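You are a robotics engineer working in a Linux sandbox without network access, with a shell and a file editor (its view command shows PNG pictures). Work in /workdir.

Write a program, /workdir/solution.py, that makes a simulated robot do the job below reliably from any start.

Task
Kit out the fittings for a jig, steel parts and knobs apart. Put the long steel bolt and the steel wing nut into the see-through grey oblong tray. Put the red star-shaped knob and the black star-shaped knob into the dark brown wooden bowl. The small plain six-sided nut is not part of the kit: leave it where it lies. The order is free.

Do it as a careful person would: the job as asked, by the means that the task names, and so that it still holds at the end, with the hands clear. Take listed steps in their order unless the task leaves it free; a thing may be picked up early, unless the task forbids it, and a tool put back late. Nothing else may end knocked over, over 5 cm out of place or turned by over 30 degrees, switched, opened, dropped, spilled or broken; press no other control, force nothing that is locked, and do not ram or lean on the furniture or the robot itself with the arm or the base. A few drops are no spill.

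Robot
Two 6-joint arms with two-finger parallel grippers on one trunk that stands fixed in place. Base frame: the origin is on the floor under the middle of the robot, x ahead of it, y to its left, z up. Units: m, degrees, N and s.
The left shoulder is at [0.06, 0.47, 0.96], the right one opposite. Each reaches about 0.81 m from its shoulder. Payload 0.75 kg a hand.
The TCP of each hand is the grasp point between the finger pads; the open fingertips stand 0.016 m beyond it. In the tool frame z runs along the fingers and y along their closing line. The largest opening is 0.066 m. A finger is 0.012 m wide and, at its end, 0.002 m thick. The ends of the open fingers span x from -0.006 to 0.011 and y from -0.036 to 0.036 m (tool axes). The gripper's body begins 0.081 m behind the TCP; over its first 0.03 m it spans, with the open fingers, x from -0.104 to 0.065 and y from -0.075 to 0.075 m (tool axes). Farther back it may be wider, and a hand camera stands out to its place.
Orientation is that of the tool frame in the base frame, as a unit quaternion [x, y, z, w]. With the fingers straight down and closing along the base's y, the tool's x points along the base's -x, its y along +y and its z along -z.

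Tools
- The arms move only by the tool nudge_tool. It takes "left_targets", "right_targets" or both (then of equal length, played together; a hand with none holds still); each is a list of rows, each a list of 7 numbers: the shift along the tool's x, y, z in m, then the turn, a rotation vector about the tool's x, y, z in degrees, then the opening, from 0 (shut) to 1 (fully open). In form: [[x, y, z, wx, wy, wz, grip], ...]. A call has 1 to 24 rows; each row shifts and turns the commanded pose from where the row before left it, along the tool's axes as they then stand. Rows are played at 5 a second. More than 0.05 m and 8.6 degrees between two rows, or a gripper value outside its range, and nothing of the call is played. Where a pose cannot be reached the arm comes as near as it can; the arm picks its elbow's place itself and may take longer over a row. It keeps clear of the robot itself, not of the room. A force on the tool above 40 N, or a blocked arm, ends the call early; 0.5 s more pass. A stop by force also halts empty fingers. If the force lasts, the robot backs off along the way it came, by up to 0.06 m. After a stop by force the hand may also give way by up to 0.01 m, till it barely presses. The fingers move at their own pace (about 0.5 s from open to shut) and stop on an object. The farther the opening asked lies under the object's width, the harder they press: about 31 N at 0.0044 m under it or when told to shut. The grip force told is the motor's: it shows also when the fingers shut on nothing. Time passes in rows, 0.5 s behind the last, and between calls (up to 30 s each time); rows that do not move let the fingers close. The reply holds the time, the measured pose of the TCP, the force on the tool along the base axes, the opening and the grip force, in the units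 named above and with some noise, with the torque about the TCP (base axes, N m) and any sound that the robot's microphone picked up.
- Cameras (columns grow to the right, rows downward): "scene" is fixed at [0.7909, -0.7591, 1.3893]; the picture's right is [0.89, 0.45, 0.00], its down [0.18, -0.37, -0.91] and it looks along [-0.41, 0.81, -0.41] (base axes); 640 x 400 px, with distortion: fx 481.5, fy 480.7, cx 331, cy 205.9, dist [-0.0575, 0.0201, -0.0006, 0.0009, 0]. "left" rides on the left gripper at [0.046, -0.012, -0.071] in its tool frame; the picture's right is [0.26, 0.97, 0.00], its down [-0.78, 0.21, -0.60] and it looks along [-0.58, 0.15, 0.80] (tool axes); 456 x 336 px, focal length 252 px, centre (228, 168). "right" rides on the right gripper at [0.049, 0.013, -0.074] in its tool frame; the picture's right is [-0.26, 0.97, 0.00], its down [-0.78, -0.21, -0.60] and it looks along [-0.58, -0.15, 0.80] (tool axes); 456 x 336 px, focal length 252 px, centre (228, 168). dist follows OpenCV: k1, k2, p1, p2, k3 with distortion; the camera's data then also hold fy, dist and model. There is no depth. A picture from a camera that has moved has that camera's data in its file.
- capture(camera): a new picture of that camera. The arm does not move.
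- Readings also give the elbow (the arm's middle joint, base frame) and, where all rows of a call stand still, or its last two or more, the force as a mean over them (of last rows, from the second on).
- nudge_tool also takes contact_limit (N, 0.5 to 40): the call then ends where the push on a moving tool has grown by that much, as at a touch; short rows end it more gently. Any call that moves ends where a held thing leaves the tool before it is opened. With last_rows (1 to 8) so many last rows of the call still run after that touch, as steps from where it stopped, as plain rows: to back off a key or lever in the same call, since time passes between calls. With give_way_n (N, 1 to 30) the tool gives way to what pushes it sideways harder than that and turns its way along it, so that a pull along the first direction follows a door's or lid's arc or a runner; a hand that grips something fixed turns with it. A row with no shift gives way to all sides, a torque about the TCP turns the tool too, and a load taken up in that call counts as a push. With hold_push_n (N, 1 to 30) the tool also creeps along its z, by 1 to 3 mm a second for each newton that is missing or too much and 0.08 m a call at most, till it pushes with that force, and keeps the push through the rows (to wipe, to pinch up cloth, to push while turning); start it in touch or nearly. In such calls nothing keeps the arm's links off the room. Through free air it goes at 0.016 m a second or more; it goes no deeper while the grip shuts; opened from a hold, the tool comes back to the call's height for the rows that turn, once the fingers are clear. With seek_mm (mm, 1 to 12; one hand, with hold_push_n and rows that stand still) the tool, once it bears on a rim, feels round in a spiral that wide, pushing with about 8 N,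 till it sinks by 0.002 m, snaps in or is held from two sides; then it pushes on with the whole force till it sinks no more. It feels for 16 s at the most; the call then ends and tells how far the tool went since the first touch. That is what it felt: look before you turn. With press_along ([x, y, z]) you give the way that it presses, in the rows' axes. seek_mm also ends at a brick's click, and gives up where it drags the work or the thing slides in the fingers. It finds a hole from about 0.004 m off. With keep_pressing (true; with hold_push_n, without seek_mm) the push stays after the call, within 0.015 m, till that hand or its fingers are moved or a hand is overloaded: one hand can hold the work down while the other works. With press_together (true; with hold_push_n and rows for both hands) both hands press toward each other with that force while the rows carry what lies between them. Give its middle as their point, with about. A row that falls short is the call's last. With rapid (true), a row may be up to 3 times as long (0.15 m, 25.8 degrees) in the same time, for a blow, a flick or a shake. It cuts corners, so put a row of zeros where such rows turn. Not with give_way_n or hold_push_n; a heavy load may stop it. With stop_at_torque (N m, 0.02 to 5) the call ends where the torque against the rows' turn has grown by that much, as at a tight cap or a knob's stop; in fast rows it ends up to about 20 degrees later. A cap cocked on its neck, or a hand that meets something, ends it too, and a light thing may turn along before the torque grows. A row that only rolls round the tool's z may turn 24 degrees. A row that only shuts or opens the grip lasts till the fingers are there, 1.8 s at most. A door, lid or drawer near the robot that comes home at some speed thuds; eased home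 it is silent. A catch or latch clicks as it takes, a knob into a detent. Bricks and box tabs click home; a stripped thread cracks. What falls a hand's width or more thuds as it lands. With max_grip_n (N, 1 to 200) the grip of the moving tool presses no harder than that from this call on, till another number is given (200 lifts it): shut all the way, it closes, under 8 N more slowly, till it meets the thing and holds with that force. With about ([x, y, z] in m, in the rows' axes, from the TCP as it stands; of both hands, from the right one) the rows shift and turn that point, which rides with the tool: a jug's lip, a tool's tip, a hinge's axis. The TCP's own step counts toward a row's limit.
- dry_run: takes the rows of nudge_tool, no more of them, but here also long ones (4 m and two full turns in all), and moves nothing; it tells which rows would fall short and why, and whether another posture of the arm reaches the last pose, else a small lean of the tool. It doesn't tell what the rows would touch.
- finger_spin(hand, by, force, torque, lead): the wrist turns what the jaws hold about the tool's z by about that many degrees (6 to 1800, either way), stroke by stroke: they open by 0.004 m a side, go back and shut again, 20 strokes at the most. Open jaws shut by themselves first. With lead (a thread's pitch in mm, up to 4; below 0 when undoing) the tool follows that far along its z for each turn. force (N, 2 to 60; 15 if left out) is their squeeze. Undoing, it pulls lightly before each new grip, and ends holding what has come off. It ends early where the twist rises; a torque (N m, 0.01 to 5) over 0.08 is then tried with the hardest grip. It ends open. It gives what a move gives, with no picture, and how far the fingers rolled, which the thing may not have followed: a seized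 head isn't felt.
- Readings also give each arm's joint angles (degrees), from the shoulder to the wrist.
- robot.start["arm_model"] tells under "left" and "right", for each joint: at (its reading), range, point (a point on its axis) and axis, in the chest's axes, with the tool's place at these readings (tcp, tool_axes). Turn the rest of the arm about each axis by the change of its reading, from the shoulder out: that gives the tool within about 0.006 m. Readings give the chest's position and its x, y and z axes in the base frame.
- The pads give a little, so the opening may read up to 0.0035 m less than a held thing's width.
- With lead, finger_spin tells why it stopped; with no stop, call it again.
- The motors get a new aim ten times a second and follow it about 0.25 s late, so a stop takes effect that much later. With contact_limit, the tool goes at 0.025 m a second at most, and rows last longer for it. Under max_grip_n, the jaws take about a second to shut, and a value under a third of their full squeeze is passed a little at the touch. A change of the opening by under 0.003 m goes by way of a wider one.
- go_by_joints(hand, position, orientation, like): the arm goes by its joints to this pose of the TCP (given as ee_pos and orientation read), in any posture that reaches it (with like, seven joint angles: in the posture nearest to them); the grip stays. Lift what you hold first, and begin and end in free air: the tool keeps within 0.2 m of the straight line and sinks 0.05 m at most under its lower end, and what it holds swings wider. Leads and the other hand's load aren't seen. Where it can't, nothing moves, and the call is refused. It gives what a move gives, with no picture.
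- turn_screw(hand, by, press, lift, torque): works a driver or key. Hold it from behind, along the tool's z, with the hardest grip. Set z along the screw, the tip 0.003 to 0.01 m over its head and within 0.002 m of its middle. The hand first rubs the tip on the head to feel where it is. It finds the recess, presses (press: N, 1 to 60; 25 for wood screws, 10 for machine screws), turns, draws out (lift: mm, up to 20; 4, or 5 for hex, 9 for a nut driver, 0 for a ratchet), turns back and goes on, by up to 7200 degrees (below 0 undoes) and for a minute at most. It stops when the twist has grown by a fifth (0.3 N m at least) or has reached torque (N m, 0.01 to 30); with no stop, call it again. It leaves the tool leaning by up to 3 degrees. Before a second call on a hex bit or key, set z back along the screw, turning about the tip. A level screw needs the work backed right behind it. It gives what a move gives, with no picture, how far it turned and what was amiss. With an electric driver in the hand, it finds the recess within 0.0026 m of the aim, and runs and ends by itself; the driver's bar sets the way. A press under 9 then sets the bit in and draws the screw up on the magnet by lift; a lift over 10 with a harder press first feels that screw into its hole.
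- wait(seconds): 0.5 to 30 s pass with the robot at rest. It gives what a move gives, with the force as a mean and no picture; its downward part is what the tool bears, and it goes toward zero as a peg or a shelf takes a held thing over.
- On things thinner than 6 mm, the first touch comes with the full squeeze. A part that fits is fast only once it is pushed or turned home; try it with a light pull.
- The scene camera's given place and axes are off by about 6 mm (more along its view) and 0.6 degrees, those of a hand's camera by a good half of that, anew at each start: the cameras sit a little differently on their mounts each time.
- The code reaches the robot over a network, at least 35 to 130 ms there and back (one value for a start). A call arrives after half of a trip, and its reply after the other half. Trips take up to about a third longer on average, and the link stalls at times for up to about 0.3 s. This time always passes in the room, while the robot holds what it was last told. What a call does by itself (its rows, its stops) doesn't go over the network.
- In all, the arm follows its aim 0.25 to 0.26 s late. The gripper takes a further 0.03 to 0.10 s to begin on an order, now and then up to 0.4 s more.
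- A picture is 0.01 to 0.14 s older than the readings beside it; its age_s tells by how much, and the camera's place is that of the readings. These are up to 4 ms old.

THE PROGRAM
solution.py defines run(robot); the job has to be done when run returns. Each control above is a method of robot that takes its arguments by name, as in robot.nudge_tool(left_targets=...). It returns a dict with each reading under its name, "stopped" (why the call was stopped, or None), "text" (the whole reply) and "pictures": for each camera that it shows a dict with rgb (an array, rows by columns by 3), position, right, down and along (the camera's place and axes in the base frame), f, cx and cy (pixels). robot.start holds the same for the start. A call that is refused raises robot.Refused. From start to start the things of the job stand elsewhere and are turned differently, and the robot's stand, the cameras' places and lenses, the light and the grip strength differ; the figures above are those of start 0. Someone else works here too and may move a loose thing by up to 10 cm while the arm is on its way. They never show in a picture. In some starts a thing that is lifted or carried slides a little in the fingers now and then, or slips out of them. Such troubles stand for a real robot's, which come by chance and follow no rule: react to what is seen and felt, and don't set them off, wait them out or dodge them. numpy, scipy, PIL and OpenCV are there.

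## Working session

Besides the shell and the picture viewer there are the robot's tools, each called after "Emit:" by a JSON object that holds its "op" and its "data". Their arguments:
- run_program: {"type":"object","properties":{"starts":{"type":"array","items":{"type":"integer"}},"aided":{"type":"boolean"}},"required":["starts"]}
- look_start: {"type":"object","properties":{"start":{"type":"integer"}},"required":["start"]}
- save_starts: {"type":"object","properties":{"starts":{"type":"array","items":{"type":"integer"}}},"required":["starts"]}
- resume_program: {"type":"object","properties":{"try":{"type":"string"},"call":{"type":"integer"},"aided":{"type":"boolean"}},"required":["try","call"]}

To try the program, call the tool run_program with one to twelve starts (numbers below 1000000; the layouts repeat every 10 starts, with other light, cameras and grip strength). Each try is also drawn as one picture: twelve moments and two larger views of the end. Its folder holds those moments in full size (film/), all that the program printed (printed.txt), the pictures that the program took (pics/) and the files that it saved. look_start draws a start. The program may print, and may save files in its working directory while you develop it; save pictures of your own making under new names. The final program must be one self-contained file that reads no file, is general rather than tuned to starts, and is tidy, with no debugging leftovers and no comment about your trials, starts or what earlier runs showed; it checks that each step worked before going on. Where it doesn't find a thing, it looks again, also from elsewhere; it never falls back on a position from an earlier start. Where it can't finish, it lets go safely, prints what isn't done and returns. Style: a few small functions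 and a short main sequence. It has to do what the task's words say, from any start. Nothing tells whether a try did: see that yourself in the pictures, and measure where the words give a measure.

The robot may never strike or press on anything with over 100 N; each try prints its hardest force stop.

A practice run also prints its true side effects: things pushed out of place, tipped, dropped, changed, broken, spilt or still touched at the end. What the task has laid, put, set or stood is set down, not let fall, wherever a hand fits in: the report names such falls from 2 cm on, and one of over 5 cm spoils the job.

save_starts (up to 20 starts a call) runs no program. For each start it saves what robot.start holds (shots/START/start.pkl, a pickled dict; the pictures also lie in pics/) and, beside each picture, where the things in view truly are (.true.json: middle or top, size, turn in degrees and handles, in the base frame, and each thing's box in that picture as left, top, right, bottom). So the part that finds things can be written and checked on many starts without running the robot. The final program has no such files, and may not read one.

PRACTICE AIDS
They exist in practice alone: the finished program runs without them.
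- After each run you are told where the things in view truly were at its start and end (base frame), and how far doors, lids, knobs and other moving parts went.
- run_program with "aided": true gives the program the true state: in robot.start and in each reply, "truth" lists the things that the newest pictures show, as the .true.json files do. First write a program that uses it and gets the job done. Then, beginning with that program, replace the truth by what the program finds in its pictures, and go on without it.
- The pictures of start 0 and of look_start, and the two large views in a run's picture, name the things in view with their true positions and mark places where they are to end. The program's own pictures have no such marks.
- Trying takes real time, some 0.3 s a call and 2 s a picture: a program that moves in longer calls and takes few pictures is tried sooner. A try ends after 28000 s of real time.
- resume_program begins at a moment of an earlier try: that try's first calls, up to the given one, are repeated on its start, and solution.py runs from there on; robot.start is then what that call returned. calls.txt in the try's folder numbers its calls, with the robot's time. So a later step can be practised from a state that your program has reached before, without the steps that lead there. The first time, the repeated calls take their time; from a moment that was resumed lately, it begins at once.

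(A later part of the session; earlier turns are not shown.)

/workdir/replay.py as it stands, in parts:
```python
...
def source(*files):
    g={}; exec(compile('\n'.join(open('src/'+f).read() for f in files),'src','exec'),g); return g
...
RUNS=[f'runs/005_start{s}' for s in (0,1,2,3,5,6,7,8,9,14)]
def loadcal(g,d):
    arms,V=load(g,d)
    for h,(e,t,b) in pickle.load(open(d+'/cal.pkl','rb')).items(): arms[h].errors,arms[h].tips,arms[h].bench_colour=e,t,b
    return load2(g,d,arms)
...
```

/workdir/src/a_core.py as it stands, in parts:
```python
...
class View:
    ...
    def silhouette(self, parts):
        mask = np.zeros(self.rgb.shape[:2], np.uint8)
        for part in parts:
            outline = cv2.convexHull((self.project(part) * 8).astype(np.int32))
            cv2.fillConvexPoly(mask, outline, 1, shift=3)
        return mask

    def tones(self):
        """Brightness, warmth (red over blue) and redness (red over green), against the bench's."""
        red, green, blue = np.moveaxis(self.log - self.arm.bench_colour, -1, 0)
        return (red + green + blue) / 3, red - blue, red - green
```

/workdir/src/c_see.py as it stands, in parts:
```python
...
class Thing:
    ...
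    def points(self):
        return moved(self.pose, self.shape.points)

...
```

View /workdir/v/a.png

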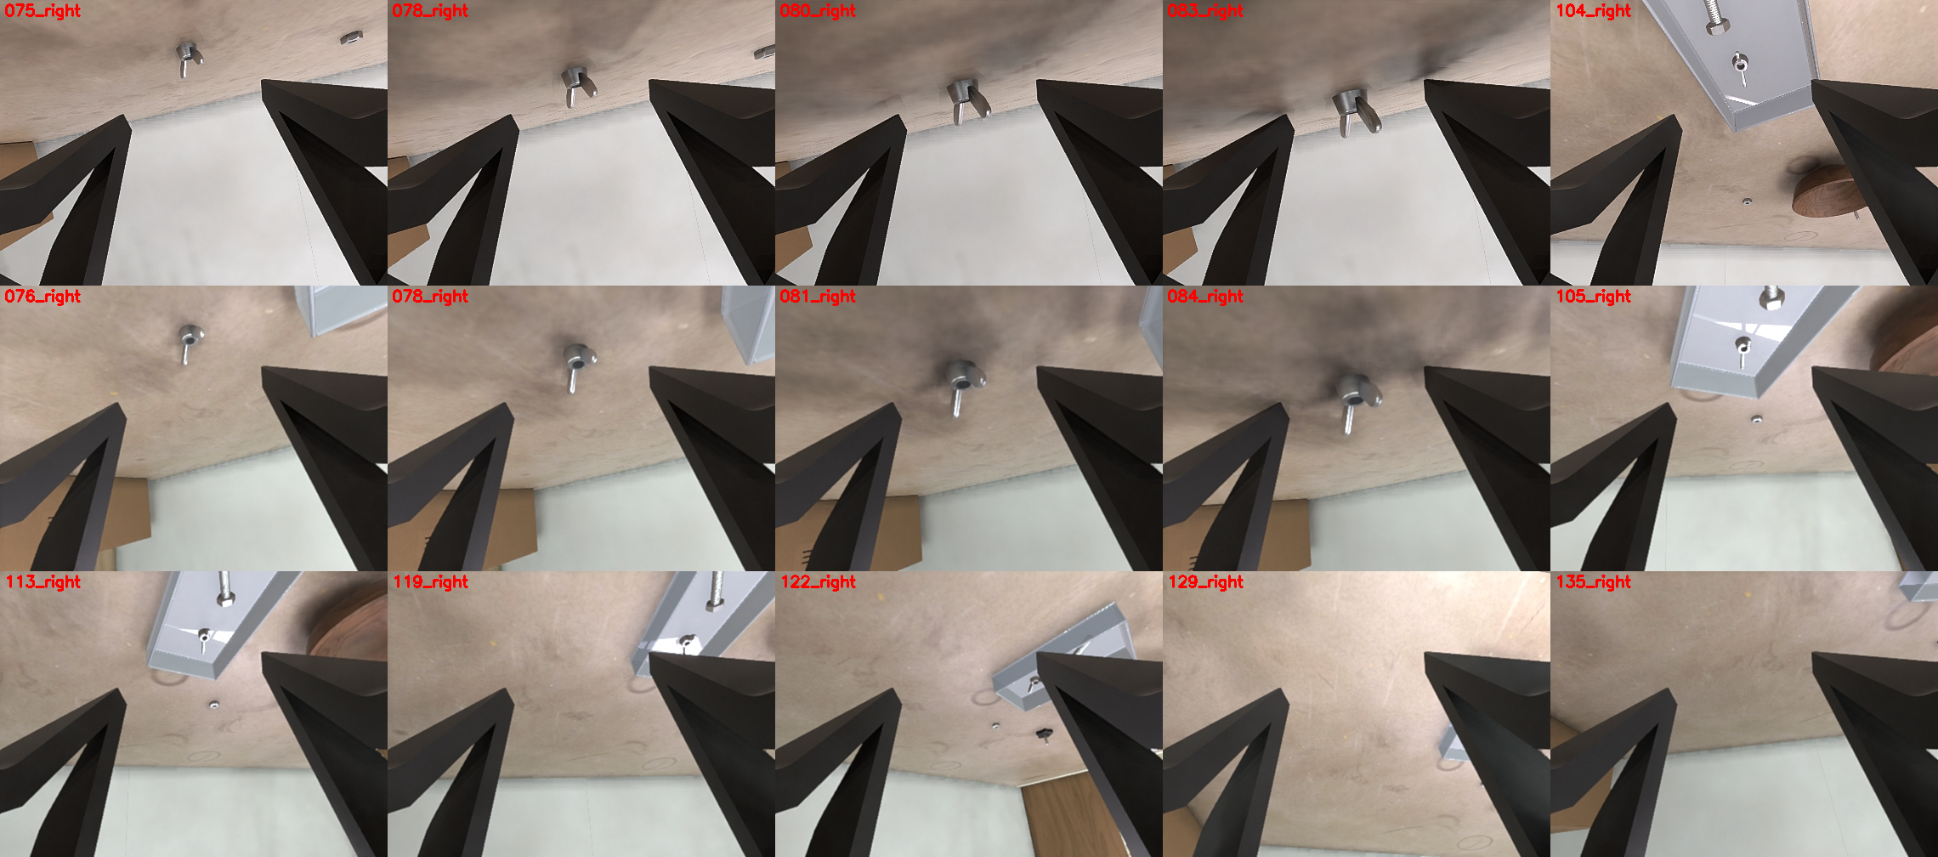

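```bash
cd /workdir; cat > r5.py <<'E'
from replay import *
import cv2
g=source('a_core.py','b_calib.py','c_see.py')
for d in RUNS:
    arms,V=loadcal(g,d)
    S=[v for h in arms for v in [w for w in V if w.arm.side==h][:7]]
    B=g['recognise'](['bowl'],S,[])[0]; R=g['recognise'](['red knob'],S,[])[0]
    for h in arms:
        o=[]
        for t,u in((B,R),(R,B)):
            px=[]
            for v in S:
                if v.arm.side!=h: continue
                m=cv2.erode(v.silhouette([g['moved'](t.pose,p) for p in t.shape.parts]),g['disc'](1))*v.on_bench*(1-v.silhouette([u.points()]))
                px.append(np.stack(v.tones(),-1)[m>0])
            px=np.vstack(px)
            if len(px)>20: o.append(t.name[:3]+' red %s warm %s gb %s'%tuple(np.percentile(x,[5,50,95]) for x in(px[:,2],px[:,1],2*px[:,2]-px[:,1])))
        print(d[8:],h[0],' | '.join(o))
E
python3 r5.py
```

```text
_start0 r bow red [0.13 0.18 0.23] warm [0.19 0.28 0.39] gb [0.04 0.08 0.12] | red red [0.26 0.73 0.96] warm [0.26 0.7  0.96] gb [0.26 0.76 0.98]
_start0 l bow red [0.13 0.19 0.23] warm [0.2  0.3  0.37] gb [0.04 0.07 0.12] | red red [0.13 0.88 1.  ] warm [0.1  0.83 0.96] gb [0.15 0.93 1.04]
_start1 r bow red [0.12 0.17 0.25] warm [0.16 0.24 0.47] gb [0.01 0.06 0.16]
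_start1 l bow red [0.13 0.19 0.23] warm [0.2  0.3  0.38] gb [0.02 0.08 0.13] | red red [0.15 0.83 1.  ] warm [0.13 0.76 0.99] gb [0.16 0.9  1.01]
_start2 r bow red [0.1  0.17 0.25] warm [0.15 0.28 0.46] gb [0.03 0.06 0.11] | red red [0.27 0.73 0.91] warm [0.27 0.7  0.89] gb [0.27 0.75 0.93]
_start2 l bow red [0.12 0.18 0.22] warm [0.19 0.29 0.36] gb [0.03 0.07 0.11] | red red [0.12 0.89 0.96] warm [0.09 0.84 0.92] gb [0.14 0.93 1.  ]
_start3 r bow red [0.09 0.19 0.25] warm [0.12 0.3  0.47] gb [0.02 0.07 0.1 ]
_start3 l bow red [0.13 0.18 0.22] warm [0.18 0.29 0.37] gb [0.05 0.08 0.1 ] | red red [0.09 0.84 1.01] warm [0.07 0.78 0.96] gb [0.13 0.91 1.06]
_start5 r bow red [0.12 0.19 0.24] warm [0.16 0.28 0.39] gb [0.04 0.09 0.13] | red red [0.27 0.8  0.97] warm [0.29 0.76 0.96] gb [0.25 0.8  0.99]
_start5 l bow red [0.13 0.19 0.25] warm [0.18 0.31 0.39] gb [0.04 0.08 0.12] | red red [0.11 0.85 0.95] warm [0.09 0.81 0.91] gb [0.14 0.9  0.98]
_start6 r bow red [0.11 0.17 0.23] warm [0.13 0.25 0.36] gb [0.06 0.09 0.12] | red red [0.19 0.74 0.97] warm [0.18 0.7  0.96] gb [0.22 0.77 1.01]
_start6 l bow red [0.12 0.19 0.23] warm [0.17 0.29 0.36] gb [0.06 0.08 0.11] | red red [0.14 0.82 0.95] warm [0.11 0.76 0.92] gb [0.17 0.89 1.  ]
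_start7 r bow red [0.09 0.16 0.26] warm [0.11 0.23 0.46] gb [0.03 0.08 0.13] | red red [0.32 0.7  1.02] warm [0.31 0.68 1.05] gb [0.34 0.71 1.02]
_start7 l bow red [0.12 0.18 0.22] warm [0.18 0.28 0.35] gb [0.04 0.07 0.11] | red red [0.2  0.87 0.98] warm [0.19 0.82 0.93] gb [0.22 0.92 1.04]
_start8 r bow red [0.11 0.19 0.23] warm [0.16 0.29 0.41] gb [0.04 0.08 0.11] | red red [0.25 0.69 0.86] warm [0.24 0.65 0.84] gb [0.24 0.71 0.9 ]
_start8 l bow red [0.12 0.18 0.22] warm [0.17 0.3  0.37] gb [0.04 0.07 0.11] | red red [0.06 0.77 0.98] warm [0.03 0.71 0.94] gb [0.09 0.84 1.01]
_start9 r bow red [0.11 0.17 0.22] warm [0.15 0.27 0.36] gb [0.06 0.08 0.1 ] | red red [0.23 0.8  0.94] warm [0.24 0.78 0.94] gb [0.2  0.81 0.97]
_start9 l bow red [0.12 0.17 0.22] warm [0.17 0.27 0.36] gb [0.04 0.07 0.1 ] | red red [0.17 0.85 0.97] warm [0.16 0.81 0.94] gb [0.19 0.9  1.01]
_start14 r bow red [0.11 0.18 0.23] warm [0.14 0.28 0.37] gb [0.06 0.09 0.12] | red red [0.24 0.76 0.96] warm [0.24 0.71 0.97] gb [0.24 0.81 0.96]
_start14 l bow red [0.11 0.17 0.22] warm [0.14 0.27 0.36] gb [0.05 0.08 0.11] | red red [0.13 0.74 0.97] warm [0.09 0.67 0.92] gb [0.18 0.81 1.02]
```

```bash
cd /workdir && ls && cat src/a_core.py
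```

```text
ba.py
ba2.py
ba3.py
build.sh
cov.py
dev_log.py
f1.py
f2.py
kin.py
lst.py
m3.py
m4.py
m5.py
m6.py
m7.py
m8.py
mont.py
mont2.py
o0.txt
o1.txt
pics
q1.py
q2.py
q3.py
q4.py
q5.py
q6.py
q7.py
q8.py
q9.py
r1.py
r2.py
r3.py
r4.py
r5.py
replay.py
runs
shots
solution.py
src
src_old
start0
steel.pkl
t_collect.py
v
import copy

import cv2
import numpy as np
from scipy.optimize import least_squares
from scipy.spatial.transform import Rotation

BENCH = 0.93                          # height of the bench top; each arm measures its own offset
OPEN, EMPTY = 0.066, 0.002
LINK, HAND = 0.303, 0.200              # upper arm or forearm; wrist to TCP
EASY_STRETCH, FULL_STRETCH = 0.592, 0.602
TIP_CORNERS = np.array([[0.0095, -0.033, 0.016], [0.0095, 0.033, 0.016]])

JOB = {"bolt": "tray", "wing nut": "tray", "red knob": "bowl", "black knob": "bowl"}

# Looks over an arm's own half of the bench: ahead, outward, and heading (inward), tilt and roll.
SURVEY = [(0.30, 0.35, 60, -10, 0), (0.35, 0.15, 30, 0, 0), (0.45, 0.20, 60, 20, -60), (0.54, 0.22, 40, 30, 30),
          (0.55, 0.35, 25, 20, 0), (0.55, 0.35, 0, 20, -60), (0.40, 0.40, 0, -10, 0)]
HIGH, HOVER, RELEASE, CELL = BENCH + 0.22, 0.09, 0.018, 0.0025


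class Trouble(Exception):
    """A step did not work; the thing at hand is looked for and tried anew."""


# ---------------------------------------------------------------- geometry

def frame(position=(0, 0, 0), rotvec=(0, 0, 0)):
    pose = np.eye(4)
    pose[:3, :3] = cv2.Rodrigues(np.array(rotvec, float))[0]
    pose[:3, 3] = position
    return pose


def hand_pose(position, heading, tilt, roll=0):
    """Fingers down, tilted toward the heading, then rolled about their own axis."""
    pose = frame(position)
    pose[:3, :3] = Rotation.from_euler("ZYZ", [heading, 180 - tilt, roll], degrees=True).as_matrix()
    return pose


def moved(pose, points):
    return points @ pose[:3, :3].T + pose[:3, 3]


def hinge(axis, point, angle):
    pose = frame(rotvec=axis * angle)
    pose[:3, 3] = point - pose[:3, :3] @ point
    return pose


def turn_between(start, goal):
    return Rotation.from_matrix(start[:3, :3].T @ goal[:3, :3]).as_rotvec()


def twist(start, goal):
    return np.r_[(goal - start)[:3, 3], start[:3, :3] @ turn_between(start, goal)]


def between(start, goal, count=12):
    """Poses along the straight way."""
    turn, shift = turn_between(start, goal), (goal - start)[:3, 3]
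    return [frame(shift * share) @ start @ frame(rotvec=turn * share) for share in np.linspace(0, 1, count)]


def grid(*spans, step=0.008):
    """Points that fill a box."""
    axes = [np.linspace(low, high, int(np.ceil((high - low) / step)) + 1) for low, high in spans]
    return np.stack(np.meshgrid(*axes, indexing="ij"), -1).reshape(-1, len(spans))


def disc(radius):
    return cv2.getStructuringElement(cv2.MORPH_ELLIPSE, (2 * radius + 1,) * 2)


def fingers(opening):
    """The two fingers as point clouds in the tool frame."""
    slices = [(0.016, 0.006, 0.002)] + [(0.016 - d, 0.006 + 0.34 * d, 0.002 + 0.42 * d)
                                        for d in (0.006, 0.012, 0.02, 0.03, 0.04, 0.05, 0.062)]
    finger = np.vstack([grid((0.003 - wide, 0.003 + wide), (opening / 2, opening / 2 + thick), (z, z))
                        for z, wide, thick in slices + [(-0.066, 0.027, 0.034)]])
    return finger * [1, -1, 1], finger


def hand_cloud(*openings):
    """Fingers, rail, camera, housing and wrist as one point cloud in the tool frame."""
    return np.vstack([finger for opening in openings for finger in fingers(opening)] + [
        grid((-0.035, 0.035), (-0.075, 0.075), (-0.081, -0.081)), grid((0.035, 0.056), (-0.025, 0.025), (-0.068, -0.068)),
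        grid((0.065, 0.065), (-0.025, 0.025), (-0.1, -0.081)), grid((-0.104, -0.035), (-0.03, 0.03), (-0.081, -0.081)),
        grid((-0.04, 0.04), (-0.05, 0.05), (-0.24, -0.1), step=0.025)])


# ---------------------------------------------------------------- the arms

class Arm:
    """One arm, with the errors of its readings as measured from its own pictures."""

    # Joint offsets, camera shift, camera turn, base shift: how large each is expected to be.
    SPREAD = np.r_[np.radians([1, 1, 1, 3, 3, 3]), [0.004] * 3, np.radians([0.4] * 3), 0.006, 0.006, 0.01]
    # How far a soft joint trails its command, either way.
    PLAY = np.radians([0.1, 1.1, 0.45, 0.2, 0.35, 0.1])

    def __init__(self, robot, side):
        self.robot, self.side, self.reply = robot, side, robot.start
        self.model = robot.start["arm_model"][side]
        self.chest = np.array(robot.start["chest position"])
        self.shoulder = self.chest + self.model["point"][1]
        self.outward = np.sign(self.shoulder[1])
        self.errors, self.slack = np.zeros(len(self.SPREAD)), np.zeros(6)
        self.mount = np.linalg.inv(self.read_pose()) @ camera_frame(robot.start["pictures"][side])
        self.grip, self.load, self.tips, self.bench_colour = OPEN, None, None, None

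    def reading(self, name):
        return self.reply[f"{self.side}_{name}"]

    def read_pose(self):
        return frame(self.reading("ee_pos"), Rotation.from_quat(self.reading("orientation")).as_rotvec())

    def joint_axes(self):
        chain, axes = frame(self.chest), []
        for axis, point, at, angle in zip(np.array(self.model["axis"]), np.array(self.model["point"]),
                                          self.model["at"], self.reading("joint angles")):
            if axis.any():
                axes.append((chain[:3, :3] @ axis, moved(chain, point)))
                chain = chain @ hinge(axis, point, np.radians(angle - at))
        return axes

    def corrected(self, read_pose, axes):
        chain = frame(self.errors[12:])
        for (axis, point), offset in zip(axes, self.errors):
            chain = chain @ hinge(axis, point, offset)
        return chain @ read_pose

    def pose(self):
        return self.corrected(self.read_pose(), self.joint_axes())

    def bearing(self, point):
        return np.degrees(np.arctan2(*(point - self.shoulder)[1::-1]))

    def wrist(self, pose):
        """The wrist's place as seen from the shoulder."""
        return pose[:3, 3] - HAND * pose[:3, 2] - self.shoulder - self.errors[12:]

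    def reaches(self, pose, limit=FULL_STRETCH):
        wrist = self.wrist(pose)
        stretch, out = np.linalg.norm(wrist), np.linalg.norm(wrist[:2])
        if stretch > limit:
            return False
        slope = np.arctan2(wrist[2], out) - np.arccos(stretch / (2 * LINK))
        along = np.r_[np.cos(slope) * wrist[:2] / out, np.sin(slope)] @ pose[:3, 2]
        under = np.r_[np.sin(slope) * wrist[:2] / out, -np.cos(slope)] @ pose[:3, 2]
        return along > -0.5 and under > 0.2

    def raised(self, pose, height):
        """The pose at this height or over it, drawn back as far as the reach demands."""
        pose = pose.copy()
        pose[2, 3] = max(pose[2, 3], height)
        while np.linalg.norm(self.wrist(pose)) > EASY_STRETCH:
            pose[:2, 3] -= 0.005 * self.wrist(pose)[:2]
        return pose

    def look_pose(self, spot, distance, swing=0, least_tilt=0):
        """The steepest pose in easy reach that shows the spot just clear of the fingertips."""
        sight = moved(self.mount, distance * np.array([0, -0.33, 0.94]))
        poses = [hand_pose(spot, self.bearing(spot) + swing, tilt) @ frame(-sight) for tilt in range(least_tilt, 55, 5)]
        return next((pose for pose in poses if self.reaches(pose, EASY_STRETCH)), self.raised(poses[-1], 0))

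    def play(self, rows):
        for first in range(0, len(rows), 24):
            self.reply = self.robot.nudge_tool(**{f"{self.side}_targets": [
                [*map(float, row), self.grip / OPEN] for row in rows[first:first + 24]]})
            if self.reply["stopped"]:
                break
        if self.load is not None and self.reading("opening") < EMPTY:
            self.load = None
            raise Trouble("it slipped out of the fingers")
        return self.reply["stopped"]

    def set_grip(self, opening):
        self.grip = min(opening, OPEN)
        self.play(np.zeros((3, 6)))

    def jacobian(self):
        tcp = self.read_pose()[:3, 3]
        return np.array([np.r_[np.cross(axis, tcp - point), axis] for axis, point in self.joint_axes()]).T

    def step(self, goal, stride):
        """One straight move by what is missing to the goal, and by the play of the joints that reverse."""
        missing, read = twist(self.pose(), goal), self.read_pose()[:3, :3]
        wanted = np.linalg.pinv(self.jacobian()) @ missing
        extra = (np.sign(wanted) * self.PLAY - self.slack) * np.minimum(abs(wanted) / 0.003, 1)
        shift, turn = (missing + self.jacobian() @ extra).reshape(2, 3) @ read
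        count = int(max(np.linalg.norm(shift), 0.22 * np.linalg.norm(turn)) / stride) + 1
        stopped = self.play([np.r_[frame(rotvec=-turn * k / count)[:3, :3] @ shift, np.degrees(turn)] / count
                             for k in range(count)] + [np.zeros(6)])
        whole, left = np.array([missing, twist(self.pose(), goal)]) @ np.linalg.pinv(self.jacobian()).T
        self.slack = np.clip(self.slack + extra + left + np.where(abs(whole - left) > 0.03, whole, 0),
                             -self.PLAY, self.PLAY)
        return stopped

    def go(self, goal, within=0.008, stride=0.03, tries=8):
        """Step till the hand is that near the goal; returns how far off it stays."""
        stops = 0
        for _ in range(tries):
            stops += bool(self.step(goal, stride / (1 + 2 * stops)))
            miss = np.linalg.norm((goal - self.pose())[:3, 3])
            DEBUG(f"   go {self.side} err {np.round((self.pose() - goal)[:3, 3] * 1000, 1)} turn {np.degrees(np.linalg.norm(turn_between(self.pose(), goal))):.1f} D {np.linalg.norm(self.wrist(goal)):.3f} F {self.reading('wrist_force')} open {self.reading('opening')} {self.reply['stopped'] or ''}")
            if stops > 2:
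                raise Trouble(f"the {self.side} arm was stopped: {self.reply['stopped']}")
            if miss < within and not self.reply["stopped"]:
                break
        return miss


# ---------------------------------------------------------------- pictures

def camera_frame(picture):
    pose = frame(picture["position"])
    pose[:3, :3] = np.column_stack([picture["right"], picture["down"], picture["along"]])
    return pose


class View:
    """A picture from a hand's camera, and the way between its pixels and the room."""

    def __init__(self, arm):
        picture = arm.robot.capture(camera=arm.side)["pictures"][arm.side]
        self.arm, self.rgb, self.focal = arm, picture["rgb"], picture["f"]
        self.centre = np.array([picture["cx"], picture["cy"]]) - 0.5
        self.read_pose = camera_frame(picture) @ np.linalg.inv(arm.mount)
        self.axes, self.opening = arm.joint_axes(), arm.reading("opening")
        self.evidence = {}
        self.update()
        hand = self.silhouette([moved(self.tool, finger) for finger in fingers(self.opening)])
        spots = self.ground(np.stack(np.meshgrid(*map(np.arange, hand.shape[::-1])), -1))
        self.free = cv2.dilate(hand, disc(12 if arm.tips is None else 4)) == 0
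        self.on_bench = self.free & (abs(spots[..., 0] - 0.65) < 0.35) & (abs(spots[..., 1]) < 0.55)
        self.log = np.log(cv2.GaussianBlur(self.rgb.astype(np.float32), (0, 0), 0.8) + 4)

    def update(self):
        self.tool = self.arm.corrected(self.read_pose, self.axes)
        self.camera = self.tool @ self.arm.mount @ frame(self.arm.errors[6:9], self.arm.errors[9:12])

    def project(self, points):
        local = (points - self.camera[:3, 3]) @ self.camera[:3, :3]
        return self.centre + self.focal * local[..., :2] / np.maximum(local[..., 2:], 0.004)

    def ground(self, pixels, height=0.0):
        """Where the pixels' rays come down to this height over the bench."""
        flat = (pixels - self.centre) / self.focal
        rays = np.concatenate([flat, np.ones_like(flat[..., :1])], -1) @ self.camera[:3, :3].T
        return self.camera[:3, 3] + rays * (BENCH + height - self.camera[2, 3]) / np.minimum(rays[..., 2:], -0.01)

    def pixel_size(self, point):
        return np.linalg.norm(point - self.camera[:3, 3]) / self.focal

    def shows(self, point):
        column, row = np.round(self.project(point)).astype(int)
        return 0 <= row < self.free.shape[0] and 0 <= column < self.free.shape[1] and self.free[row, column]

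    def silhouette(self, parts):
        mask = np.zeros(self.rgb.shape[:2], np.uint8)
        for part in parts:
            outline = cv2.convexHull((self.project(part) * 8).astype(np.int32))
            cv2.fillConvexPoly(mask, outline, 1, shift=3)
        return mask

    def tones(self):
        """Brightness, warmth (red over blue) and redness (red over green), against the bench's."""
        red, green, blue = np.moveaxis(self.log - self.arm.bench_colour, -1, 0)
        return (red + green + blue) / 3, red - blue, red - green
```

```bash
cd /workdir && cat src/b_calib.py src/c_see.py
```

```text
# ---------------------------------------------------------------- calibration

TEXEL = 0.0015
BENCH_GRID = np.stack(np.meshgrid(np.arange(0.24, 1.0, TEXEL), np.arange(-0.62, 0.62, TEXEL), [BENCH],
                                  indexing="ij"), -1)[:, :, 0].astype(np.float32)
DITHER = np.random.default_rng(0).normal(0, 0.001, BENCH_GRID.shape[:2]).astype(np.float32)


def find_tips(views):
    """Pixels of the open fingertips' corners: the fingers are what stays dark in every picture."""
    brightest = np.max([view.rgb.mean(2) for view in views], 0).astype(np.float32)
    tips = []
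    for corner, inward in zip(views[0].project(moved(views[0].tool, TIP_CORNERS)), (1, -1)):
        window = cv2.resize(cv2.getRectSubPix(brightest, (60, 60), tuple(corner)), None, fx=4, fy=4)
        rows, columns = np.nonzero(window < np.percentile(window, [3, 70]).mean())
        tip = np.argmax(inward * columns - rows)
        tips.append(corner + (np.array([columns[tip], rows[tip]]) + 0.5) / 4 - 30)
    return np.array(tips)


def bare_bench(view):
    """Where on the grid the view shows nothing but bench."""
    light, warmth, _ = view.tones()
    plain = (view.on_bench & (abs(warmth) < 0.13) & (abs(light) < 0.5)).astype(np.uint8)
    plain = cv2.erode(cv2.morphologyEx(plain, cv2.MORPH_CLOSE, disc(1)), disc(3))
    near = np.linalg.norm(BENCH_GRID - view.camera[:3, 3], axis=-1) < min(0.55, 3 * (view.camera[2, 3] - BENCH))
    return cv2.remap(plain, view.project(BENCH_GRID).astype(np.float32), None, cv2.INTER_NEAREST) * near


def extent(views):
    """Where the bare bench ends: at the front, to the right and to the left."""
    bare, xs, ys = np.max([bare_bench(view) for view in views], 0), BENCH_GRID[:, 0, 0], BENCH_GRID[0, :, 1]
    xs, ys = xs[bare[:, abs(ys) < 0.3].mean(1) > 0.4], ys[bare[abs(xs - 0.6) < 0.15].mean(0) > 0.15]
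    return xs.min(initial=0.45), ys.min(initial=-0.3), ys.max(initial=0.3)


def flatten(view):
    """Keep with the view the bench's specks and scratches as they would look from straight above."""
    seen = bare_bench(view).astype(np.float32)
    flat = cv2.remap(view.tones()[0], view.project(BENCH_GRID).astype(np.float32), None, cv2.INTER_LINEAR) * seen
    fine, coarse = (cv2.GaussianBlur(flat, (0, 0), s) / (cv2.GaussianBlur(seen, (0, 0), s) + 1e-6) for s in (0.8, 4))
    view.grain = np.where(seen > 0, np.clip(fine - coarse, -0.03, 0.03), DITHER)
    view.usable, view.flattened_as = cv2.blur(seen, (33, 33)) > 0.85, copy.copy(view)


def match(one, other, search, half=16):
    """The same spots of the bench in two views, as pixels of each."""
    wide, pairs = half + search, []
    middles = np.argwhere((one.usable & other.usable)[wide:-wide:12, wide:-wide:12]) * 12 + wide
    for i, j in middles[::len(middles) // 40 + 1]:
        fit = cv2.matchTemplate(other.grain[i - wide:i + wide + 1, j - wide:j + wide + 1],
                                one.grain[i - half:i + half + 1, j - half:j + half + 1], cv2.TM_CCOEFF_NORMED)
        _, best, _, (x, y) = cv2.minMaxLoc(fit)
        if best < 0.45 or min(x, y) == 0 or max(x, y) == 2 * search:
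            continue
        before, after = fit[[y - 1, y], [x, x - 1]], fit[[y + 1, y], [x, x + 1]]
        shift = np.array([y, x]) - search + (after - before) / (4 * best - 2 * (before + after) + 1e-9)
        if cv2.circle(fit, (x, y), 5, 0, -1).max() < 0.8 * best:
            pairs.append([BENCH_GRID[i, j], BENCH_GRID[i, j] + np.r_[shift * TEXEL, 0]])
    if len(pairs) < 4:
        return []
    pairs = np.array(pairs)
    return [(one, other, one.flattened_as.project(pairs[:, 0]), other.flattened_as.project(pairs[:, 1]))]


def fit_errors(arms, views, matches, scale):
    """Set the arms' errors so that matched spots coincide and the fingertips are where they are seen."""
    views = [view for view in views if view.arm in arms]
    matches = [m for m in matches if m[0].arm in arms or m[1].arm in arms]

    def misfit(values):
        for arm, part in zip(arms, values.reshape(len(arms), -1)):
            arm.errors = part * Arm.SPREAD
        for view in views:
            view.update()
        spots = np.concatenate([[[0, 0]]] + [np.vstack([other.project(one.ground(here)) - there,
                                                        one.project(other.ground(there)) - here])
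                                             for one, other, here, there in matches]).ravel()
        softened = np.sign(spots) * scale * np.sqrt(np.log1p((spots / scale) ** 2))
        firsts = [next(view for view in views if view.arm is arm) for arm in arms]
        tips = [view.project(moved(view.tool, TIP_CORNERS)) - view.arm.tips for view in firsts]
        return np.r_[softened, 3 * np.ravel(tips), values]

    start = np.concatenate([arm.errors / Arm.SPREAD for arm in arms])
    misfit(least_squares(misfit, start, max_nfev=10, ftol=1e-4).x)


def calibrate(arms, views):
    """Measure the arms' errors from overlapping views, coarsely and then finely; returns the matches."""
    for arm in arms:
        arm.tips = find_tips([view for view in views if view.arm is arm])
    for search, scales in ((40, (10, 2)), (10, (0.7,))):
        for view in views:
            flatten(view)
        matches = [m for k, one in enumerate(views) for other in views[:k] for m in match(one, other, search)]
        for scale in scales:
            fit_errors(arms, views, matches, scale)
    return matches


def refine(view, views, matches):
    """Add a new view to the calibration, which keeps it true in the posture at hand."""
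    flatten(view)
    nearest = sorted(views, key=lambda other: -np.count_nonzero(view.usable & other.usable))[:4]
    found = [m for other in nearest for m in match(view, other, 8)]
    if found:
        views.append(view)
        matches += found
        fit_errors([view.arm], views, matches, 0.7)


def survey(arm):
    """Views of the arm's half of the bench, taken clear of what the first of them show at its side."""
    views = []
    for ahead, out, heading, tilt, roll in SURVEY:
        if len(views) >= 3:
            out = min(out, max(arm.outward * np.array(extent(views)[1:])) - 0.08)
        arm.go(hand_pose((ahead, arm.outward * out, HIGH), -arm.outward * heading, tilt, -arm.outward * roll), 0.03)
        views.append(View(arm))
        arm.bench_colour = np.median(np.vstack([view.log[view.on_bench] for view in views]), 0)
    arm.go(hand_pose((0.3, arm.outward * 0.3, HIGH), 0, 0), 0.03)
    return views

# ---------------------------------------------------------------- shapes

def rings(*levels):
    """A body of revolution from (radius, height) pairs, in mm."""
    points = []
    for radius, height in levels:
        angles = np.linspace(0, 2 * np.pi, max(12, int(radius * 0.8)), endpoint=False)
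        points.append(np.c_[radius * np.cos(angles), radius * np.sin(angles), np.full_like(angles, height)])
    return np.vstack(points) / 1000


class Shape:
    """A thing in one way of lying, as convex parts. It is gripped at `grip`, closing along its y."""

    def __init__(self, parts, grip=(0, 0, 0), width=0, period=360, unseen=(), tipped=(0, 0, 0)):
        pose = frame(rotvec=np.radians(tipped))
        pose[2, 3] = -moved(pose, np.vstack([*parts, *unseen]))[:, 2].min()
        pose[:2, 3] = -moved(pose, np.array(grip) / 1000)[:2]
        self.parts = [moved(pose, part) for part in parts]
        self.points = moved(pose, np.vstack([*parts, *unseen]))
        self.grip, self.width, self.period = moved(pose, np.array(grip) / 1000), width / 1000, period
        self.middle = np.vstack(self.parts).mean(0)
        self.radius = np.linalg.norm(self.points[:, :2], axis=1).max()


BOLT = [rings((9.2, -23), (9.2, -15.5)), rings(*[(5, z) for z in np.linspace(-15.5, 35, 7)])]
WING = np.array([[x, y, z] for x, z in [(4, 2), (4, 10), (13, 18), (17, 19), (19, 15), (14, 7)]
                 for y in (-1.2, 1.2)]) / 1000
WING_NUT = [rings((7.5, 0), (6, 10)), WING, WING * [-1, 1, 1]]
STAR, STUD = [rings((19, 0), (20, 4), (20, 10), (18, 14), (10, 14))], [rings((4, 20), (4, 30), (4, 40)), rings((23, 2), (23, 12))]
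KNOB = [Shape(STAR, (0, 0, 27), 8, period=0, unseen=STUD),
        Shape(STAR, (0, 0, 7), 43, unseen=STUD, tipped=(0, 120, 0))]
TRAY = np.array([[*point, z] for point in grid((-0.09, 0.09), (-0.05, 0.05), step=0.007)
                 for z in ([0, 0.002] if abs(point[0]) < 0.089 and abs(point[1]) < 0.049 else [0, 0.035])])
BOWL = rings((33, 0), (50, 12), (63, 28), (70, 42), (73, 55), (68, 55), (63, 40), (56, 28), (48, 20), (40, 14),
             (32, 11), (24, 9), (16, 8), (8, 8), (1, 8))

# For each thing: what it looks like, and its ways of lying.
KINDS = {
    "tray": ("grey", [Shape([TRAY], period=180)]),
    "bowl": ("brown", [Shape([BOWL], period=0)]),
    "red knob": ("red", KNOB),
    "black knob": ("black", KNOB),
    "bolt": ("steel", [Shape(BOLT, width=10, tipped=(0, 93, 0))]),
    "wing nut": ("steel", [Shape(WING_NUT, (0, 0, 6), 13, period=180),
                           Shape(WING_NUT, (0, 0, 6), 13, tipped=(105, 0, 0))]),
    "nut": ("steel", [Shape([rings((9, 0), (9, 8))], period=0)]),
}


# For each container: the height of its floor, and where in it things may be set down.
ROOM = {"tray": (0.002, grid((-0.054, 0.054), (-0.012, 0.012), (0, 0), step=0.018)), "bowl": (0.01, rings((24, 0)))}


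class Thing:
    """A thing at a place (x, y, turn and height over the bench), with how well the views bear that out."""

    def __init__(self, name, shape, place):
        self.name, self.shape, self.place = name, shape, np.array(place, float)
        self.pose = frame((*self.place[:2], BENCH + self.place[3]), (0, 0, self.place[2]))
        self.position = self.pose[:3, 3]
        self.gain = self.score = self.seen = 0.0

    def points(self):
        return moved(self.pose, self.shape.points)

    def covers(self, point):
        outline = cv2.convexHull(self.points()[:, :2].astype(np.float32))
        return cv2.pointPolygonTest(outline, (float(point[0]), float(point[1])), False) > 0


# ---------------------------------------------------------------- recognition

def ramp(value, low, high):
    return np.clip((value - low) / (high - low), 0, 1)


def local_median(image, scale, size):
    coded = np.clip(128 + image * scale, 0, 255).astype(np.uint8)
    return (cv2.medianBlur(coded, int(np.clip(size, 15, 121)) | 1) - 127.5) / scale


def evidence(view, look):
    """For each pixel, how much it has this look (0 to 1), and whether it can tell."""
    if look not in view.evidence:
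        light, warmth, redness = view.tones()
        brown = ramp(warmth, 0.08, 0.2) * ramp(redness, 0.6, 0.4) * ramp(light, -0.1, -0.3)
        telling = view.on_bench.copy()
        if look == "brown":
            amount = brown
        elif look == "red":
            amount = ramp(redness, 0.3, 0.6)
        elif look == "black":
            amount = ramp(light, -0.5, -0.85) * ramp(warmth, 0.05, -0.05)
        elif look == "grey":
            amount = ramp(warmth, -0.07, -0.18) * ramp(light, -0.9, -0.6)
            telling &= cv2.dilate(brown, disc(2)) < 0.5
        else:
            size = view.focal * 0.035 / (view.camera[2, 3] - BENCH + 0.03)
            ground_light, ground_warmth = local_median(light, 100, size), local_median(warmth, 250, size)
            tint = np.where(ground_warmth < -0.12, warmth - ground_warmth, np.minimum(warmth - ground_warmth, 0))
            amount = ramp(np.hypot((light - ground_light) / 0.5, tint / 0.14), 0, 1)
            telling &= (ground_light > -0.85) & (ground_warmth < 0.16)
        view.evidence[look] = (amount * telling).astype(np.float32), telling.astype(np.float32)
    return view.evidence[look]


def gain(thing, views):
    """The area of the thing's outline that has its look, less the area that has not."""
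    total = 0.0
    for view in views:
        amount, telling = evidence(view, KINDS[thing.name][0])
        outlines = [cv2.convexHull((view.project(moved(thing.pose, part)) * 8).astype(np.int32))
                    for part in thing.shape.parts]
        corners = np.vstack(outlines)[:, 0] // 8
        (left, top), (right, bottom) = np.maximum(corners.min(0), 0), np.maximum(corners.max(0) + 2, 0)
        votes = 2 * amount[top:bottom, left:right] - telling[top:bottom, left:right]
        if votes.size:
            mask = np.zeros(votes.shape, np.uint8)
            for outline in outlines:
                cv2.fillConvexPoly(mask, outline - np.int32([left * 8, top * 8]), 1, shift=3)
            total += votes[mask > 0].sum() * view.pixel_size(thing.position) ** 2
    return total


def contrast(thing, view):
    """How far the thing's outline stands out from its surround, and the share of it that is in view."""
    amount, telling = evidence(view, KINDS[thing.name][0])
    parts, pixel = [moved(thing.pose, part) for part in thing.shape.parts], view.pixel_size(thing.position)
    inside = view.silhouette(parts)
    away = cv2.distanceTransform(1 - inside, cv2.DIST_L2, 3) * pixel
    inside, around = inside * telling, ((away > 0.003 + pixel) & (away < 0.010 + pixel)) * telling
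    whole = cv2.contourArea(cv2.convexHull(view.project(np.vstack(parts)).astype(np.float32)))
    share = cv2.fillConvexPoly(np.zeros_like(telling), cv2.convexHull(view.project(np.vstack(parts)).astype(np.int32)), 1)
    return ((amount * inside).sum() / (inside.sum() + 1) - (amount * around).sum() / (around.sum() + 1),
            min(1.0, (share * telling).sum() / (whole + 1)))


def settle(thing, views, reach):
    """Shift and turn the thing, by steps from `reach` down, to where it fits the views best."""
    thing = Thing(thing.name, thing.shape, thing.place)
    thing.gain = gain(thing, views)
    ways = np.diag([1, 1, 1 / thing.shape.radius, 0])[:3 if thing.shape.period else 2]
    for _ in range(60):
        before = thing
        for way in np.vstack([ways, -ways]):
            trial = Thing(thing.name, thing.shape, thing.place + way * reach)
            trial.gain = gain(trial, views)
            thing = trial if trial.gain > thing.gain else thing
        reach /= 2 if thing is before else 1
        if reach < 0.0004:
            break
    contrasts, shares = np.array([contrast(thing, view) for view in views]).T
    thing.score, thing.seen = contrasts @ shares / (shares.sum() + 1e-6), shares.sum()
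    return thing


def blobs(look, views, shape, known, height):
    """Places where something has this look, other than on the known things; the most often seen first."""
    found = []
    for view in views:
        taken = cv2.dilate(view.silhouette([thing.points() for thing in known]), disc(3))
        solid = cv2.morphologyEx((evidence(view, look)[0] > 0.5) * (1 - taken), cv2.MORPH_CLOSE, disc(1))
        _, _, stats, middles = cv2.connectedComponentsWithStats(solid)
        for area, spot in zip(stats[1:, 4], view.ground(middles[1:], height + shape.middle[2])):
            area = area * (view.pixel_size(spot) / shape.radius) ** 2
            if area > 0.5 and view.pixel_size(spot) < max(0.002, shape.radius / 20):
                found.append((min(area, 2), spot))
    spots, apart = [], max(0.02, 0.6 * shape.radius)
    for _, spot in sorted(found, key=lambda blob: -sum(
            area / (1 + np.linalg.norm(blob[1] - other) / apart) ** 4 for area, other in found)):
        if all(np.linalg.norm(spot - other) > apart for other in spots):
            spots.append(spot)
    return spots[:12]


def identify(names, spot, views, height):
    """Which of the named things, lying how, explains best what the nearest views show at the spot."""
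    views = sorted((view for view in views if view.shows(spot)), key=lambda view: view.pixel_size(spot))[:3]
    fits = []
    for name in names:
        for rank, shape in enumerate(KINDS[name][1] if views else []):
            trials = [Thing(name, shape, (*(spot - moved(frame(rotvec=(0, 0, turn)), shape.middle))[:2], turn, height))
                      for turn in np.radians(np.arange(0, shape.period or 1, 20))]
            for trial in sorted(trials, key=lambda trial: -gain(trial, views))[:3]:
                fit = settle(trial, views, shape.radius / 5)
                fits.append((fit.gain - (0.1 * abs(fit.gain) if rank else 0), fit))
    return max(fits, key=lambda fit: fit[0])[1] if fits else None


def recognise(names, views, known, height=0.0):
    """What the views show of the named things, which have one look; the clearest first."""
    smallest = min((KINDS[name][1][0] for name in names), key=lambda shape: shape.radius)
    spots = blobs(KINDS[names[0]][0], views, smallest, known, height)
    found = [identify(names, spot, views, height) for spot in spots]
    found = [thing for thing in found if thing and not any(other.covers(thing.position) for other in known)]
    return sorted(found, key=lambda thing: -thing.score * min(thing.seen, 1))
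```

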